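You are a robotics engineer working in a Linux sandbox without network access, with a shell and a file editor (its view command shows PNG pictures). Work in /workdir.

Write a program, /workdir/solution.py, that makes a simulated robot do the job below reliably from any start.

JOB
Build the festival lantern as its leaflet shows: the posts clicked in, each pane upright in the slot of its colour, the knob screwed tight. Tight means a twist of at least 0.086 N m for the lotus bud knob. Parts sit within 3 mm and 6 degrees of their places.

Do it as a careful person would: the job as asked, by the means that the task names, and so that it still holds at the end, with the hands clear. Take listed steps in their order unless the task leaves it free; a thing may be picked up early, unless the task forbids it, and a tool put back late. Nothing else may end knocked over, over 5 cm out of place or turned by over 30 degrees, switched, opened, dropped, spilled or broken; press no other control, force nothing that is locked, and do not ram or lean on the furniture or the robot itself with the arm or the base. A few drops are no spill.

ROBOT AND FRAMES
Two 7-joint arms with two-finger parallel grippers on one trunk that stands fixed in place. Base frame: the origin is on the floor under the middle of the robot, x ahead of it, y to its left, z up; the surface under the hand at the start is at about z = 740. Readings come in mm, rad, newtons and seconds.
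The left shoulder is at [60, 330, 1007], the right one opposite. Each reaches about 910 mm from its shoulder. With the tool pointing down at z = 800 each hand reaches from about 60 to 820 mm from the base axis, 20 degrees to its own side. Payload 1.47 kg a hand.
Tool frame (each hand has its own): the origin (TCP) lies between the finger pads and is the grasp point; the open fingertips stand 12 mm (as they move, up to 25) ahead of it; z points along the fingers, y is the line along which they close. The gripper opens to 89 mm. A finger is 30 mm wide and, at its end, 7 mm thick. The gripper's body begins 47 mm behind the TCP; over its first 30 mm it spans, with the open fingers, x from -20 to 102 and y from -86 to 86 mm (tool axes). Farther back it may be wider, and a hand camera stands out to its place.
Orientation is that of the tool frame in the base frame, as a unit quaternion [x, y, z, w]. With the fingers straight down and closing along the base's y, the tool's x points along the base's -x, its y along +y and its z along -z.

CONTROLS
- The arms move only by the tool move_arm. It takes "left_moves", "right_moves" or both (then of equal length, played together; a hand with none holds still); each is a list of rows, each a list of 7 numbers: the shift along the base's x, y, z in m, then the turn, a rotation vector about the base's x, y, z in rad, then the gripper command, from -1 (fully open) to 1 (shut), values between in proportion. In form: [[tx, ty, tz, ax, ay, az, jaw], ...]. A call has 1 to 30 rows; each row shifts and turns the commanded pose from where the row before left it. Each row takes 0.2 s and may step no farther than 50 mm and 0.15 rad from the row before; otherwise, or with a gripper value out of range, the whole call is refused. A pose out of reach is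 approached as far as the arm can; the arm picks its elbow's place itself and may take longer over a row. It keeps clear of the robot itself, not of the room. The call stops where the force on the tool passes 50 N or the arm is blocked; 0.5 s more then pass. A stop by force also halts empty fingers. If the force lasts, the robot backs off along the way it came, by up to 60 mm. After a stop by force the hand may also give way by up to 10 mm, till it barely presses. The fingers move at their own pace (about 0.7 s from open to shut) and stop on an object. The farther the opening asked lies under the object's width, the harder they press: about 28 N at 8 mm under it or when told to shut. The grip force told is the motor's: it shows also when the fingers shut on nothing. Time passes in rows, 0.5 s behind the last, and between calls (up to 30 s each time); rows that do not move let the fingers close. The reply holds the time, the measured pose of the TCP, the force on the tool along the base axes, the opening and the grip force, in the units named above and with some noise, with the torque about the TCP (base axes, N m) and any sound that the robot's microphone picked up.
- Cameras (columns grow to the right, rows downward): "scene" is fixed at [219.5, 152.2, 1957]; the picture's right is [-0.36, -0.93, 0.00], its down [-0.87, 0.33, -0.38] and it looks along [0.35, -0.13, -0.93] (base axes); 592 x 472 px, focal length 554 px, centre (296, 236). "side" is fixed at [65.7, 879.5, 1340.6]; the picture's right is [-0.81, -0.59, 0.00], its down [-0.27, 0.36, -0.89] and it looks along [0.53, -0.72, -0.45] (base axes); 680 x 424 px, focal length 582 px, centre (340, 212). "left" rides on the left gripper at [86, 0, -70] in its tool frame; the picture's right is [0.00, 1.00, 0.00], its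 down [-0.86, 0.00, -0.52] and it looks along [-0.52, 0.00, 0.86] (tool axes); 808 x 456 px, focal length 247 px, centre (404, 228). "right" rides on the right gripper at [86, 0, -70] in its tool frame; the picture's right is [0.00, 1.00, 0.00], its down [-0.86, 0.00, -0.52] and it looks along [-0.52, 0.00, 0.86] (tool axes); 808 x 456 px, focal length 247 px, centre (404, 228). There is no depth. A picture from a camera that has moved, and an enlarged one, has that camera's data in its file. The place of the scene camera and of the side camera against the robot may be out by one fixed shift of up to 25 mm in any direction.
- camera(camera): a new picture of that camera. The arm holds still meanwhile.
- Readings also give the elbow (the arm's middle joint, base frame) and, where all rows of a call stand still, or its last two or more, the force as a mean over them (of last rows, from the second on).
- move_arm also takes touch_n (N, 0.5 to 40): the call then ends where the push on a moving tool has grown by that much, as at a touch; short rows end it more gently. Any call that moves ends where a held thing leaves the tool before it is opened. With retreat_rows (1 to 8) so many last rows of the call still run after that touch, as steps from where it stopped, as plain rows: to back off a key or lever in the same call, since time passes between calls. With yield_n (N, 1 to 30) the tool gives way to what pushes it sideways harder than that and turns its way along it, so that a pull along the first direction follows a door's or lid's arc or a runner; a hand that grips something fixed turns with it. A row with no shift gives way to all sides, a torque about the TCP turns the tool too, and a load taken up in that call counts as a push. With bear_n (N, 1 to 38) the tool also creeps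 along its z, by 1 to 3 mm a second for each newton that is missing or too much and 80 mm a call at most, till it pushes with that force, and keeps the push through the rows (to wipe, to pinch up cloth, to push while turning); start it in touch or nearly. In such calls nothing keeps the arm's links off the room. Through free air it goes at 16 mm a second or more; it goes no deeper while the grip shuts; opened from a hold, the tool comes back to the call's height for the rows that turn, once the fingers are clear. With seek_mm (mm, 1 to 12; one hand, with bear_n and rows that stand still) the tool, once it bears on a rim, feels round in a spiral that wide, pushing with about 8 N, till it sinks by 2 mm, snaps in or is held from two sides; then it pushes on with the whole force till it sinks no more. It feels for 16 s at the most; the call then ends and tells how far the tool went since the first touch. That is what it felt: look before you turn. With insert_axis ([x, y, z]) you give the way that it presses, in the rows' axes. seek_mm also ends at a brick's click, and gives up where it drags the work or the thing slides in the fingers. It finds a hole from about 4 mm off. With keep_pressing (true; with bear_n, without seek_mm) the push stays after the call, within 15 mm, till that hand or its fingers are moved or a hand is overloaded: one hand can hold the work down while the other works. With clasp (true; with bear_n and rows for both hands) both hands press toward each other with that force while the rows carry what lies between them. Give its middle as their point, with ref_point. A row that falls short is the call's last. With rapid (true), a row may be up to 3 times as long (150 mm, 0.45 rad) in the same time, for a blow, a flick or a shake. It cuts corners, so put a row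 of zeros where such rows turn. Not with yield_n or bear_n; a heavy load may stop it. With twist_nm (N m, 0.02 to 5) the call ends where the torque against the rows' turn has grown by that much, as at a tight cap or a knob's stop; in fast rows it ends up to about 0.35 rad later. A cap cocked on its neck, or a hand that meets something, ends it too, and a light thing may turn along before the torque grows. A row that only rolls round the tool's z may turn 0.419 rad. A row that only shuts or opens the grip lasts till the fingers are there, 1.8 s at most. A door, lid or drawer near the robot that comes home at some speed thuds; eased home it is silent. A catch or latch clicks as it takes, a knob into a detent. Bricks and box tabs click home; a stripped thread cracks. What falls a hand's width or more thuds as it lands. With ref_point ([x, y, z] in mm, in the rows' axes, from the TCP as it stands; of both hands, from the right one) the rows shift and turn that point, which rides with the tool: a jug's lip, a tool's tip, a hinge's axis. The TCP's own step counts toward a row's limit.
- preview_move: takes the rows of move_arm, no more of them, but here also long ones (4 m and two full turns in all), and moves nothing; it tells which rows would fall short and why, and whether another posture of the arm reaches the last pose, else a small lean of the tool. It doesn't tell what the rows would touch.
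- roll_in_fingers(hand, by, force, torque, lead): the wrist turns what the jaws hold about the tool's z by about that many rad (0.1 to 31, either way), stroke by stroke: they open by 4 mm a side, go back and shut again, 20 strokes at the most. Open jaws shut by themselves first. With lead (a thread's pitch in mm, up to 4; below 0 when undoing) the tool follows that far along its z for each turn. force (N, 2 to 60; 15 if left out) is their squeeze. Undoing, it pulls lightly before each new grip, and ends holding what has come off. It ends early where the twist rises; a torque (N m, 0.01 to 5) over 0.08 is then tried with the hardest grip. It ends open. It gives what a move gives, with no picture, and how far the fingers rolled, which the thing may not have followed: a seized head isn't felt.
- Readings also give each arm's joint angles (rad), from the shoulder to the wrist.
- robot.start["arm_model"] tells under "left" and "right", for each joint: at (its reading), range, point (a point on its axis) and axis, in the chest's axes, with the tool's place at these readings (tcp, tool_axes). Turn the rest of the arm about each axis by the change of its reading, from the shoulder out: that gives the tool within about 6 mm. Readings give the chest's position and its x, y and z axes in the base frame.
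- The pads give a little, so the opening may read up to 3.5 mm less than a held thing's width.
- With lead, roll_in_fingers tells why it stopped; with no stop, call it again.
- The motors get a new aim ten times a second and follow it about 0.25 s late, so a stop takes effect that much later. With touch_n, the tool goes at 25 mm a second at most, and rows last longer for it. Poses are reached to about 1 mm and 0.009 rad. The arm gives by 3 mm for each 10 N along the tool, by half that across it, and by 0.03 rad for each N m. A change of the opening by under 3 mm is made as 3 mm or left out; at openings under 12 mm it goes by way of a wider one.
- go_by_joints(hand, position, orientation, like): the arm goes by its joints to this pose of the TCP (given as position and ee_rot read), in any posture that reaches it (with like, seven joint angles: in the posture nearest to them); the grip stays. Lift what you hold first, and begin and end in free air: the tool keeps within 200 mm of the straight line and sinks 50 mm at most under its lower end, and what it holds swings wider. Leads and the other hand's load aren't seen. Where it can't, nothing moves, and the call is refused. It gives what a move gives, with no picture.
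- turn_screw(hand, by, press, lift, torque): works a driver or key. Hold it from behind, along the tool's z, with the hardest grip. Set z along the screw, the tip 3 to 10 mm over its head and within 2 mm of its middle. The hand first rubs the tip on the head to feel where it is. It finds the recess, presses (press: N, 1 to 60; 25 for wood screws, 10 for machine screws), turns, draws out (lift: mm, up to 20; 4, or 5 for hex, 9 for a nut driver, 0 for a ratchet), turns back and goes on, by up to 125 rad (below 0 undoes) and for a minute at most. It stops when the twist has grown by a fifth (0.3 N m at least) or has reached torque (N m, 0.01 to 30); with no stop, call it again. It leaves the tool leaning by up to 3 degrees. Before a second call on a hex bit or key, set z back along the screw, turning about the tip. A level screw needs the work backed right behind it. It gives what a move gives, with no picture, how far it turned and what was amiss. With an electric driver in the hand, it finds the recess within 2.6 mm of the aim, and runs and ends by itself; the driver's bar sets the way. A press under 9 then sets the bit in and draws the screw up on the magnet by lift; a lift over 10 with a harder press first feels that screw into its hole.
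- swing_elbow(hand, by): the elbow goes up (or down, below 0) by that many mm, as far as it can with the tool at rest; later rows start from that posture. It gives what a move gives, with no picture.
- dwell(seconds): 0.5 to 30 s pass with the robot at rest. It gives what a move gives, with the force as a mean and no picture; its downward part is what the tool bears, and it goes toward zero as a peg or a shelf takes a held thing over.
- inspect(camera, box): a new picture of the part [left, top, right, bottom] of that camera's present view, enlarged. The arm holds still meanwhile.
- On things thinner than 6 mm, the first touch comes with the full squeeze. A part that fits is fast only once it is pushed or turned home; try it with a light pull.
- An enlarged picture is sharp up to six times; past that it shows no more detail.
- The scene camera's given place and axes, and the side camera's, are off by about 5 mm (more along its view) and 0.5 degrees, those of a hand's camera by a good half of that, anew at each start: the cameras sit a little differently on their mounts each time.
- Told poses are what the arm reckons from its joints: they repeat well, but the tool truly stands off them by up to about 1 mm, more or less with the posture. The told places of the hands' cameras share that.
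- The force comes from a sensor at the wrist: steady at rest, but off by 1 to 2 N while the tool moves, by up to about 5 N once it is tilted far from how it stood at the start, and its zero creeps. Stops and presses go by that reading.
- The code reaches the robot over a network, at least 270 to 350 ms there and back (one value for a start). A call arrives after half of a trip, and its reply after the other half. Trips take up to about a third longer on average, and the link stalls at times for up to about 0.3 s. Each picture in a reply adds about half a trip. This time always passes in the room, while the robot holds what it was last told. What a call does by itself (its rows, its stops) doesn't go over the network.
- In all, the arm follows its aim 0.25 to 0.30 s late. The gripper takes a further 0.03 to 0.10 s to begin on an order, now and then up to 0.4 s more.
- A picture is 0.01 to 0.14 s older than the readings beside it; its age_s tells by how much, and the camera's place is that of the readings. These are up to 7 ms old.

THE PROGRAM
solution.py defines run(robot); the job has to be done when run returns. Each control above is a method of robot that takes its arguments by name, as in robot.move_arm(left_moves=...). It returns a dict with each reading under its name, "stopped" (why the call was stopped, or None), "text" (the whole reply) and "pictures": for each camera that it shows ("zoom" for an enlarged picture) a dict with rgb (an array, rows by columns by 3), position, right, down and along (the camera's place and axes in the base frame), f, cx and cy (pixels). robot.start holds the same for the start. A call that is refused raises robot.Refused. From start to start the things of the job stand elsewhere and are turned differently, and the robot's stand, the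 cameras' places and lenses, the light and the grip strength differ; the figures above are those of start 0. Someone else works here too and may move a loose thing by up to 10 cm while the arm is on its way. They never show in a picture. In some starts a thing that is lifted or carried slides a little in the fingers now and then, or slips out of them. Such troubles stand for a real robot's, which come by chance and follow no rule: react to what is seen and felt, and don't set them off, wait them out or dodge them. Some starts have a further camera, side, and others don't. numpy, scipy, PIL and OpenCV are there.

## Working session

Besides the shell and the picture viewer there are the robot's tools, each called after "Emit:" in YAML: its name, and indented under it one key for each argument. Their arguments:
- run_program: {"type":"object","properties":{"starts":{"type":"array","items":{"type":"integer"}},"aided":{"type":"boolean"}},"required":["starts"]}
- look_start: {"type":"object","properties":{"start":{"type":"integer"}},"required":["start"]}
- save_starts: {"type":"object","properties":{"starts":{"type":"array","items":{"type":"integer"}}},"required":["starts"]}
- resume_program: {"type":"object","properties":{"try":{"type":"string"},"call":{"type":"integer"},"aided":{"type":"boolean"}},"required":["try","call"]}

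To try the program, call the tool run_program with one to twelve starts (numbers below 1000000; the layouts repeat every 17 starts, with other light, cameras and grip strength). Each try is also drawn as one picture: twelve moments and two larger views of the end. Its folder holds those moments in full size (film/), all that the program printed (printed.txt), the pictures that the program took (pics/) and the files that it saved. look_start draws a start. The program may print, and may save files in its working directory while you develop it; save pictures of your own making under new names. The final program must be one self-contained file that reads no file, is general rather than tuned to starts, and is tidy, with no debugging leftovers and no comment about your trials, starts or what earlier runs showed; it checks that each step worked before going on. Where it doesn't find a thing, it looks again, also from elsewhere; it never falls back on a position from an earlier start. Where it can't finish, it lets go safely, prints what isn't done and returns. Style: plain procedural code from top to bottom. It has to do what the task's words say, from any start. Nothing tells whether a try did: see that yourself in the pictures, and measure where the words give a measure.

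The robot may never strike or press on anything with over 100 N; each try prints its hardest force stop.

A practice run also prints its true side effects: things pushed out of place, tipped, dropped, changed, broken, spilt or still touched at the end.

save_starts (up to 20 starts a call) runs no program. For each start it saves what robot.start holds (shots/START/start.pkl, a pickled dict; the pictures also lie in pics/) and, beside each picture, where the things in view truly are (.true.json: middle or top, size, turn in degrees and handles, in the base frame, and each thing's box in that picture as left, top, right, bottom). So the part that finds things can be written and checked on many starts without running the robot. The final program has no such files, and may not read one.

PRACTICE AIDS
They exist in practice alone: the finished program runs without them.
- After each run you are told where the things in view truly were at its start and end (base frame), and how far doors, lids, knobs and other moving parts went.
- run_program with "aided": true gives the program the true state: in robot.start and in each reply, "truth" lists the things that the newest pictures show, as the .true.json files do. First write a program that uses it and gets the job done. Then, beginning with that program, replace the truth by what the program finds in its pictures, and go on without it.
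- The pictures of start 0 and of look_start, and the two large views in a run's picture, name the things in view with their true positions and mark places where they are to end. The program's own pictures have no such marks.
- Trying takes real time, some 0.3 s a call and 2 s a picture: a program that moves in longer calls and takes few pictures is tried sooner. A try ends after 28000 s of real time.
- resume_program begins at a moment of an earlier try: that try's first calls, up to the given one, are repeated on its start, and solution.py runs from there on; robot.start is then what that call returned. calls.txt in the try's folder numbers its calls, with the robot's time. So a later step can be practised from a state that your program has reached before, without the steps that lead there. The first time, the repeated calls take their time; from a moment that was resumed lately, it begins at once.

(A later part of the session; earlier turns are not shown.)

```bash
cd /workdir && ls -la && cat build.sh && wc -l src/*.py dev/*.py
```

```text
total 120
drwxr-xr-x 11 agent agent  4096 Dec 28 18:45 .
drwxr-xr-x 22 root  root   4096 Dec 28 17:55 ..
drwxr-xr-x  2 agent agent  4096 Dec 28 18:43 __pycache__
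-rwxr-xr-x  1 agent agent   148 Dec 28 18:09 build.sh
drwxr-xr-x  2 agent agent  4096 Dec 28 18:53 data
drwxr-xr-x  2 agent agent  4096 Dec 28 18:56 dev
-rw-r--r--  1 agent agent   599 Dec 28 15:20 mont.py
drwxr-xr-x  2 agent agent  4096 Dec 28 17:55 pics
drwxr-xr-x 15 agent agent  4096 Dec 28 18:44 runs
drwxr-xr-x 19 agent agent  4096 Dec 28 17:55 shots
-rw-r--r--  1 agent agent   572 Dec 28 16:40 show.py
-rw-r--r--  1 agent agent 51750 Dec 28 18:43 solution.py
drwxr-xr-x  2 agent agent  4096 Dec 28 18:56 src
drwxr-xr-x  3 agent agent  4096 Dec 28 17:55 start0
-rw-r--r--  1 agent agent   830 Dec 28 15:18 tr.py
drwxr-xr-x  2 agent agent  4096 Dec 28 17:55 v
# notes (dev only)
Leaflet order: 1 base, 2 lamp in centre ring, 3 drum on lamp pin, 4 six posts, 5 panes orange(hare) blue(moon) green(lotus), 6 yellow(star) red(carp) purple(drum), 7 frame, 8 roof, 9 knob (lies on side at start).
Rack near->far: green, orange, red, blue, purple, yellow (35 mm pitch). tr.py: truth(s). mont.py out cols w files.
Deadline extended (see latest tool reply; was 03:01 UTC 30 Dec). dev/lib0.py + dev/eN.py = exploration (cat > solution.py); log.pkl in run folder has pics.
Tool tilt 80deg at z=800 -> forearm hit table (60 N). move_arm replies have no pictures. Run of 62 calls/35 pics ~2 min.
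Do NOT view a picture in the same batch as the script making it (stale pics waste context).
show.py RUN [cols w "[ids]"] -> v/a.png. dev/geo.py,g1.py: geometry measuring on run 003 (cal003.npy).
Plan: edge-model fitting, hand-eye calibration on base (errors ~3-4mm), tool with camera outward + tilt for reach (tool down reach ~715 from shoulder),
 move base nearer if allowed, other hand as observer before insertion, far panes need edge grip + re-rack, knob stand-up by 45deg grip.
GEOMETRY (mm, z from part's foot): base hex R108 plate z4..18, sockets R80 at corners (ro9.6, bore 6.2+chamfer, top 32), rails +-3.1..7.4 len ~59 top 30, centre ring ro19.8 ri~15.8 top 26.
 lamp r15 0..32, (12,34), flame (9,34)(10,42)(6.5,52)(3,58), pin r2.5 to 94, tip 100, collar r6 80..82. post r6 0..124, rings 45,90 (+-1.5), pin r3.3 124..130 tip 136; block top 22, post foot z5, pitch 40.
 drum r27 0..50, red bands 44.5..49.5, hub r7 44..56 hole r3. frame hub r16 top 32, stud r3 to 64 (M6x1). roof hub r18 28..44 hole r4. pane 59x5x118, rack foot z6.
Run 004 (start 1): base is loose (5 N), lifted by centre ring (TCP z 783.5, w 39) and moved 115 mm: NO side effect. Lamp placed OK (foot z 758). 
 Deltas seem relative to last COMMANDED pose (track it); each move has ~0.6mm/0.2deg random error, joints have deadband. Arm gets stuck in bad postures (joint 6/7 limit) -> need own IK + go_by_joints.
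 Drum at 887,-209 with tilt 45: 'arm is stretched'. Posts pressed with 30N seek: z mid 827 (foot 759), no click told yet.
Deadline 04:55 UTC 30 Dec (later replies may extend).
#!/bin/bash
# build.sh [dev file...]: solution.py = src + dev tails
cd /workdir; cat src/*.py "$@" > solution.py; python3 -m py_compile solution.py
   112 src/10_head.py
   219 src/20_shapes.py
   143 src/30_arm.py
   400 src/40_vision.py
   135 src/50_find.py
   177 src/55_survey.py
   185 src/60_move.py
   187 src/70_plan.py
   236 src/80_handle.py
   106 src/90_job.py
    15 dev/collect.py
    22 dev/e1.py
    43 dev/e2.py
    30 dev/e3.py
    10 dev/ed.py
    48 dev/fake.py
    33 dev/g1.py
    22 dev/g2.py
    41 dev/geo.py
    83 dev/lib0.py
    33 dev/off.py
    21 dev/t1.py
    10 dev/t2.py
    12 dev/t3.py
    19 dev/why.py
  2342 total
```

```bash
cd /workdir && cat src/10_head.py src/20_shapes.py src/30_arm.py
```

```text
"""Builds the festival lantern in the order of its leaflet.

Lengths are in mm and angles in rad. A pose is a pair (position, axes). Each thing is found by
fitting its known shape to the pictures, and is looked at again before it is taken or joined.
"""
import itertools
import math

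import cv2
import numpy as np
from scipy.optimize import least_squares, linear_sum_assignment
from scipy.spatial import ConvexHull, cKDTree
from scipy.spatial.transform import Rotation

HANDS = ("left", "right")
SIDE = {"left": 1.0, "right": -1.0}
TABLE = 740.0
OPEN = 89.0
DEG = math.pi / 180
UP = np.array([0.0, 0.0, 1.0])
LEVEL = np.eye(3)
ORIGIN = (np.zeros(3), LEVEL)
SITE = np.array([510.0, 0.0, TABLE])   # where both hands reach all round the lantern
PANE_ORDER = ("orange", "blue", "green", "yellow", "red", "purple")

STATE = {}    # the robot, its latest readings, its aims and the cameras' corrections
THINGS = {}   # every thing on the table by name


# ---------------------------------------------------------------- vectors and poses

def vec(*numbers):
    return np.array(numbers, float)


def norm(vector):
    return np.linalg.norm(vector, axis=-1)


def unit(vector):
    return vector / np.maximum(norm(vector), 1e-9)[..., None]


def wrap(angle, period=2 * math.pi):
    return (angle + period / 2) % period - period / 2


def heading(vector):
    return math.atan2(vector[1], vector[0])


def turn(rotation_vector):
    return Rotation.from_rotvec(rotation_vector).as_matrix()


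def turn_of(axes):
    return Rotation.from_matrix(axes).as_rotvec()


def spin(angle):
    """A turn about z."""
    c, s = math.cos(angle), math.sin(angle)
    return np.array([[c, -s, 0], [s, c, 0], [0, 0, 1]])


def align(start, end):
    """The smallest turn that takes one direction to another."""
    axis = np.cross(start, end)
    return turn(unit(axis) * math.atan2(norm(axis), start @ end))


def tool_axes(yaw, tilt=0.0):
    """A tool that points down and, by its tilt, toward the yaw; the camera is on that side."""
    c, s = math.cos(tilt), math.sin(tilt)
    return spin(yaw) @ np.array([[c, 0, s], [0, -1, 0], [s, 0, -c]])


def compose(outer, inner):
    return outer[0] + outer[1] @ inner[0], outer[1] @ inner[1]


def invert(pose):
    return -pose[0] @ pose[1], pose[1].T


def carry(pose, points):
    return points @ pose[1].T + pose[0]


def shifted(pose, shift):
    return pose[0] + shift, pose[1]


def pivoted(pose, rotation, point):
    return point + rotation @ (pose[0] - point), rotation @ pose[1]


def span(reach, step):
    """Even steps from -reach to reach, with zero among them."""
    count = int(math.ceil(reach / step - 1e-6))
    return np.arange(-count, count + 1) * (reach / max(count, 1))


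def grid(*ranges):
    return np.array(list(itertools.product(*ranges)), float)


def thinned(count, most):
    """Indices of at most so many items, spread evenly."""
    return np.linspace(0, count - 1, min(count, most)).round().astype(int)


# ---------------------------------------------------------------- the shapes of the things

# Each colour is a stretch of log(red / green), log(green / blue), from dull to strong.
COLOURS = {
    "lacquer": (0.55, 0.0, 1.1, 0.2), "silk": (0.22, 0.7, 0.33, 1.35),
    "bamboo": (0.17, 0.5, 0.33, 0.8), "gold": (0.22, 0.85, 0.45, 1.45),
    "flame": (0.3, 0.8, 0.55, 1.3), "pink": (0.5, -0.25, 0.85, -0.4),
    "white": (0.02, 0.04, 0.11, 0.2), "orange": (0.5, 0.7, 0.72, 0.95),
    "blue": (-0.3, -0.3, -0.5, -0.45), "green": (-0.35, 0.55, -0.65, 0.85),
    "yellow": (0.12, 0.9, 0.22, 1.35), "red": (0.85, 0.1, 1.25, 0.25),
    "purple": (0.3, -0.45, 0.5, -0.7), "wood": (0.22, 0.28, 0.3, 0.42),
}
COLOUR_NAMES = list(COLOURS) + ["dyed"]
PLATE = 18.0        # the base's top face
POST_RING = 80.0    # the posts' distance from the middle
SLOT_RING = 69.3    # the slots' distance from the middle
SHAPES = {}


def new_shape(kind, fold):
    """A shape looks the same after a turn of 1 / fold about its z; with fold 0, after any."""
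    SHAPES[kind] = {"fold": fold, "solids": [], "dots": [], "edges": [], "rods": []}
    return SHAPES[kind]


def ring_of(radius, z, count=6, at=(0, 0), first=0.0):
    angles = first + np.arange(count) * 2 * math.pi / count
    return np.c_[at[0] + radius * np.cos(angles), at[1] + radius * np.sin(angles), [z] * count]


def add_solid(shape, corners, colour):
    """A convex piece: its planes hide what is behind it, its dots are its coloured skin."""
    hull = ConvexHull(corners)
    shape["solids"].append(np.unique(hull.equations.round(4), axis=0))
    for (a, b, c), plane in zip(corners[hull.simplices], hull.equations):
        a, b, c = min((a, b, c), (b, c, a), (c, a, b), key=lambda t: norm(t[1] - t[2]))
        parts = [int(norm(side) / 2.5) + 1 for side in (b - a, c - b)]
        u, v = grid(*[(np.arange(n) + 0.5) / n for n in parts]).T
        points = a + np.outer(u, b - a) + np.outer(u * v, c - b)
        shape["dots"].append(np.c_[points, np.tile([*plane[:3], COLOUR_NAMES.index(colour)],
                                                   (len(points), 1))])


def add_line(shape, start, end):
    count = int(norm(end - start) / 2) + 1
    points = start + np.outer((np.arange(count) + 0.5) / count, end - start)
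    shape["edges"].append(np.c_[points, np.tile(unit(end - start), (count, 1))])


def add_ring(shape, radius, z, at=(0, 0)):
    count = int(radius * 3.5) + 10
    shape["edges"].append(np.c_[ring_of(radius, z, count, at),
                                ring_of(1, 0, count, first=math.pi / 2)])


def add_prism(shape, top, bottom, colour, sides=None):
    """A solid between two like polygons, with the edges of all its sides or of those named."""
    add_solid(shape, np.r_[top, bottom], colour)
    for k in range(len(top)) if sides is None else sides:
        add_line(shape, top[k - 1], top[k])
        add_line(shape, bottom[k - 1], bottom[k])
        if sides is None:
            add_line(shape, top[k], bottom[k])


def add_box(shape, xs, ys, zs, colour, angle=0.0, sides=None):
    """A box turned about z; its sides 1 and 3 run along x, 0 and 2 along y."""
    faces = [grid(xs, ys, [z])[[0, 2, 3, 1]] @ spin(angle).T for z in zs]
    add_prism(shape, faces[1], faces[0], colour, sides)


def add_round(shape, profile, colour, at=(0, 0), rings=()):
    """A convex turned piece from its (radius, z) pairs; those named in rings show as edges."""
    add_solid(shape, np.vstack([ring_of(r, z, 10, at) for r, z in profile]), colour)
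    for (r0, z0), (r1, z1) in zip(profile, profile[1:]):
        count = int((z1 - z0) / 1.5) + 1
        for t in (np.arange(count) + 0.5) / count:
            shape["rods"].append([*at, z0 + t * (z1 - z0), r0 + t * (r1 - r0),
                                  (r1 - r0) / (z1 - z0)])
    for k in rings:
        add_ring(shape, *profile[k], at)


def draw_base():
    shape = new_shape("base", 6)
    add_prism(shape, ring_of(107.6, PLATE), ring_of(107.6, 4), "lacquer")
    add_round(shape, [(19.8, PLATE), (19.8, 25.6)], "gold", rings=[1])
    add_ring(shape, 16.2, 25.6)
    for k, corner in enumerate(ring_of(POST_RING, 0)):
        add_round(shape, [(9.6, PLATE), (9.6, 31.6)], "gold", corner[:2], [1])
        add_ring(shape, 7.0, 31.6, corner[:2])
        for near, far in ((-7.4, -3.1), (3.1, 7.4)):
            add_box(shape, (SLOT_RING + near, SLOT_RING + far), (-29.5, 29.5), (PLATE, 29.8),
                    "dyed", (60 * k + 30) * DEG, [0, 2])


def draw_small_parts():
    shape = new_shape("lamp", 0)
    add_round(shape, [(15, 0), (15, 32), (12, 34)], "white", rings=[0, 1])
    add_round(shape, [(9, 34), (10, 42), (6.5, 52), (3, 58)], "flame", rings=[0])
    add_round(shape, [(2.5, 58), (2.5, 94), (0.6, 100)], "white")
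    add_round(shape, [(6, 80), (6, 82)], "white", rings=[1])
    shape = new_shape("drum", 0)
    add_round(shape, [(27, 0), (27, 48)], "white", rings=[0])
    add_round(shape, [(27, 48), (27, 50)], "gold", rings=[1])
    add_round(shape, [(7, 50), (7, 56)], "gold", rings=[1])
    for radius, z in ((27, 5.5), (27, 44.5), (3, 56)):
        add_ring(shape, radius, z)
    shape = new_shape("post", 0)
    add_round(shape, [(6, 0), (6, 124)], "bamboo", rings=[0, 1])
    add_round(shape, [(3.3, 124), (3.3, 130), (0.9, 136)], "gold", rings=[2])
    for z in (43.5, 46.5, 88.5, 91.5):
        add_ring(shape, 6.1, z)
    add_box(new_shape("pane", 2), (-29.5, 29.5), (-2.5, 2.5), (0, 118), "dyed")
    shape = new_shape("knob", 0)
    add_round(shape, [(12, 0), (12, 13.5)], "pink", rings=[0, 1])
    add_round(shape, [(12, 13.5), (13.3, 19.3), (12.2, 27), (7.4, 34), (1.2, 40)], "pink")


def draw_top():
    shape = new_shape("frame", 6)
    add_round(shape, [(16, 0), (16, 32)], "lacquer", rings=[1])
    add_round(shape, [(3, 32), (3, 64)], "white", rings=[0, 1])
    for k, corner in enumerate(ring_of(POST_RING, 0)):
        add_round(shape, [(9.5, 0), (9.5, 6)], "lacquer", corner[:2], [1])
        add_ring(shape, 4.3, 6, corner[:2])
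        add_box(shape, (64.3, 74.3), (-32, 32), (0, 6), "lacquer", (60 * k + 30) * DEG, [0, 2])
        add_box(shape, (16, 64.3), (-4, 4), (0, 6), "lacquer", (60 * k + 30) * DEG, [1, 3])
    shape = new_shape("roof", 6)
    eaves, crown = ring_of(104, 2), ring_of(18, 28)
    add_solid(shape, np.r_[eaves - 2 * UP, eaves, crown], "silk")
    add_round(shape, [(18, 28), (18, 44)], "lacquer", rings=[1])
    add_ring(shape, 4, 44)
    for k in range(6):
        add_line(shape, eaves[k - 1], eaves[k])
        for aside in (-1.5, 1.5):
            shift = spin(60 * k * DEG) @ vec(0, aside, 1.5)
            add_line(shape, crown[k] + shift, eaves[k] + shift)


def draw_holders():
    add_box(new_shape("block", 2), (-58, 58), (-38, 38), (0, 22), "bamboo")
    shape = new_shape("rack", 2)
    add_box(shape, (-35, 35), (-105, 105), (0, 6), "bamboo")
    for y, wall in grid(span(87.5, 17.5)[::2], (-5.6, 5.6)):
        add_box(shape, (-35, 35), (y + wall - 2, y + wall + 2), (6, 22), "bamboo", sides=[1, 3])
    board = np.array([[0, -212, 4], [0, 212, 4], [159, 212, 256], [159, -212, 256]], float)
    add_prism(new_shape("leaflet", 1), board, board + vec(3, 0, -2), "white")


def draw_shapes():
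    """Draws every shape and packs it into arrays."""
    draw_base()
    draw_small_parts()
    draw_top()
    draw_holders()
    for shape in SHAPES.values():
        most = max(len(planes) for planes in shape["solids"])
        solids = np.array([np.resize(planes, (most, 4)) for planes in shape["solids"]])
        dots = np.vstack(shape["dots"])
        cells = np.c_[dots[:, :3] / 3, dots[:, 3:6]].round()
        dots = dots[np.unique(cells, axis=0, return_index=True)[1]]
        for planes in solids:
            dots = dots[((dots[:, :3] + dots[:, 3:6]) @ planes[:, :3].T + planes[:, 3]).max(1) > 0]
        spacing = max(3, np.ptp(dots[:, :3], axis=0).max() / 50)
        skin = dots[np.unique((dots[:, :3] / spacing).round(), axis=0, return_index=True)[1], :3]
        middle = (skin.min(0) + skin.max(0)) / 2
        shape.update(solids=solids, dots=np.random.default_rng(0).permutation(dots), skin=skin,
                     edges=np.vstack(shape["edges"]), rods=np.reshape(shape["rods"], (-1, 5)),
                     middle=middle, radius=norm(skin - middle).max() + 2)


# ---------------------------------------------------------------- the things

def add_thing(name, kind, pose=ORIGIN, host=None, colour=None):
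    """A thing counts as lost till it is seen. Its host is the thing or hand that carries it."""
    THINGS[name] = {"name": name, "kind": kind, "shape": SHAPES[kind], "pose": pose,
                    "host": host, "colour": colour, "lost": True}
    return THINGS[name]


def riders(name):
    return [thing for thing in THINGS.values() if thing["host"] == name]


def family(thing):
    """The thing with all that it carries."""
    return [thing] + [member for rider in riders(thing["name"]) for member in family(rider)]


def set_pose(thing, pose):
    change = compose(pose, invert(thing["pose"]))
    for member in family(thing):
        position, axes = compose(change, member["pose"])
        member["pose"] = position, Rotation.from_matrix(axes).as_matrix()


def known_things(without=()):
    names = [thing["name"] for thing in without]
    return [thing for thing in THINGS.values() if not thing["lost"] and thing["name"] not in names]


def of_kind(kind):
    return [thing for thing in THINGS.values() if thing["kind"] == kind]


def middle_of(thing):
    return carry(thing["pose"], thing["shape"]["middle"])


def skin_of(things):
    return np.vstack([carry(thing["pose"], thing["shape"]["skin"]) for thing in things]
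                     + [np.zeros((0, 3))])


def is_upright(pose):
    return pose[1][2, 2] > 0.9


# ---------------------------------------------------------------- the arms' reach and bulk

def tool_pose(hand):
    return vec(*STATE[hand + "_position"]), Rotation.from_quat(STATE[hand + "_ee_rot"]).as_matrix()


def other_hand(hand):
    return HANDS[1 - HANDS.index(hand)]


def shoulder(hand):
    return STATE["model"][hand]["point"][0]


def read_arm_model(start):
    """Brings the arms' joints from the chest's axes into the base frame."""
    chest = vec(*start["chest position"]), np.array(start["chest axes"], float).T
    STATE["model"] = {}
    for hand in HANDS:
        told = {key: np.array(value, float) for key, value in start["arm_model"][hand].items()}
        STATE["model"][hand] = {
            "at": told["at"], "range": told["range"], "point": carry(chest, told["point"]),
            "axis": unit(told["axis"] @ chest[1].T),
            "tool": compose(chest, (told["tcp"], told["tool_axes"].T))}


def arm_links(hand, joints):
    """For rows of joint angles: the joints' points and axes, the tool's position and axes."""
    model = STATE["model"][hand]
    shift, axes = np.zeros((len(joints), 3)), np.tile(LEVEL, (len(joints), 1, 1))
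    points, directions = [], []
    for point, axis, angle in zip(model["point"], model["axis"], (joints - model["at"]).T):
        points.append(shift + axes @ point)
        directions.append(axes @ axis)
        axes = axes @ turn(np.outer(angle, axis))
        shift = points[-1] - axes @ point
    return (np.stack(points, 1), np.stack(directions, 1),
            shift + axes @ model["tool"][0], axes @ model["tool"][1])


def split_axes(hand, pose):
    """The arm's bearing, the tool's lean as seen along that bearing, and its roll."""
    bearing = heading(pose[0] - 247 * pose[1][:, 2] - shoulder(hand))
    axes = spin(-bearing) @ pose[1]
    lean = align(-UP, axes[:, 2])
    return bearing, turn_of(lean), heading(lean.T @ axes[:, 0])


def postures(hand, poses):
    """Joint angles with the elbow up for each pose, and the strain: over 1 it is out of reach."""
    model, side = STATE["model"][hand], SIDE[hand]
    positions, axes = np.array([p[0] for p in poses]), np.array([p[1] for p in poses])
    rest = []
    for pose in poses:
        bearing, lean, roll = split_axes(hand, pose)
        rest.append([-side * bearing, 0.5, 0, 1.6, 0, max(1.1 + lean[1], 0.3), side * roll])
    joints = np.array(rest)
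    for _ in range(16):
        points, directions, position, now = arm_links(hand, joints)
        error = np.c_[(positions - position) / 300, turn_of(axes @ now.transpose(0, 2, 1))]
        jacobian = np.concatenate([np.cross(directions, position[:, None] - points) / 300,
                                   directions], 2) * vec(1, 1, 0.4, 1, 1, 1, 1)[:, None]
        step = jacobian @ np.linalg.solve(jacobian.transpose(0, 2, 1) @ jacobian
                                          + 0.001 * np.eye(6), error[..., None])
        step = step[..., 0] * vec(1, 1, 0.4, 1, 1, 1, 1)
        joints += step / np.maximum(np.abs(step).max(1, keepdims=True) / 0.4, 1)
        joints[:, 3] = np.maximum(joints[:, 3], 0.45)
    room = np.minimum(joints - model["range"][:, 0], model["range"][:, 1] - joints).min(1)
    stretch = norm(points[:, 4] - points[:, 0])
    strain = np.max([(stretch - 545) / 100, (330 - stretch) / 100, (0.75 - room) / 0.55], 0)
    return joints, np.maximum(strain, 0) + 2 * (norm(error) > 0.006)


def arm_balls(hand, joints):
    """For rows of joint angles: the middles and radii of balls that cover forearm and wrist."""
    points, directions, position, axes = arm_links(hand, joints)
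    elbow, wrist, outward = points[:, 3], points[:, 4], SIDE[hand] * directions[:, 5]
    middles = [elbow + t * (wrist - elbow) for t in np.linspace(0, 1, 7)]
    middles += [wrist + 62 * outward, wrist + 50 * outward + 0.2 * (elbow - wrist)]
    middles += [position - back * axes[:, :, 2] for back in (160, 200, 240, 275)]
    return np.stack(middles, 1), vec(62, 56, 52, 50, 48, 48, 48, 42, 42, 44, 45, 46, 46)


def fingertip(width):
    """How far the fingers' ends stand ahead of the TCP at this opening."""
    return math.sqrt(55 ** 2 - (width / 2 - 9) ** 2) - 30


def hand_boxes(width):
    """The lowest and highest corners of boxes in the tool frame that cover the gripper."""
    half, tip = width / 2, fingertip(width)
    boxes = [[-20, -38, -80, 20, 38, -47], [-39, -42, -150, 39, 42, -78],
             [20, -22, -125, 102, 22, -75], [72, -22, -110, 116, 22, -56]]
    for thick, low, high in ((8, tip - 18, tip), (14, tip - 38, tip - 18),
                             (27, tip - 55, tip - 38), (41, -85, tip - 55)):
        boxes.append([-15, half, low, 15, half + thick, high])
        boxes.append([-15, -half - thick, low, 15, -half, high])
    return np.array(boxes, float).reshape(-1, 2, 3)


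def obstacles(hand, without=(), parked=False):
    """What a hand must keep off: the things' skins and, unless it will be parked, the other arm."""
    clouds, other = [skin_of(known_things(without))], other_hand(hand)
    if not parked:
        middles, radii = arm_balls(other, np.array([STATE[other + "_joint angles"]]))
        around = unit(grid(*[(-1, -0.3, 0.3, 1)] * 3))
        clouds += [middle + (radius + 15) * around for middle, radius in zip(middles[0], radii)]
        clouds += [carry(tool_pose(other), grid(*np.linspace(*box, 3).T))
                   for box in hand_boxes(OPEN)]
    return cKDTree(np.vstack(clouds))


def hand_gap(tree, pose, width):
    """The gripper's least distance from the obstacles, up to 40 mm."""
    near = tree.query_ball_point(carry(pose, vec(25, 0, -55)), 150)
    if not near:
        return 40.0
    points = carry(invert(pose), tree.data[near]).astype(np.float32)
    gap = 40.0
    for low, high in hand_boxes(width).astype(np.float32):
        outside = np.maximum(np.maximum(low - points, points - high), 0)
        gap = min(gap, math.sqrt(np.einsum("ij,ij->i", outside, outside).min()))
    return gap


def table_gaps(pose, width):
    """The heights over the table of the fingers' ends and of the rest of the gripper."""
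    up = pose[1][2]
    lowest = pose[0][2] - TABLE + (hand_boxes(width) * up).min(1).sum(1)
    return lowest[4:8].min(), min(lowest[:4].min(), lowest[8:].min())


def arm_gaps(tree, hand, joints):
    """For rows of joint angles: the arm's least distance from the obstacles and the table."""
    middles, radii = arm_balls(hand, joints)
    distance = np.minimum(tree.query(middles, distance_upper_bound=150)[0], middles[..., 2] - TABLE)
    return (distance - radii).min(1)


def load_gap(tree, points):
    return min(tree.query(points, distance_upper_bound=40)[0].min(), 40.0)
```

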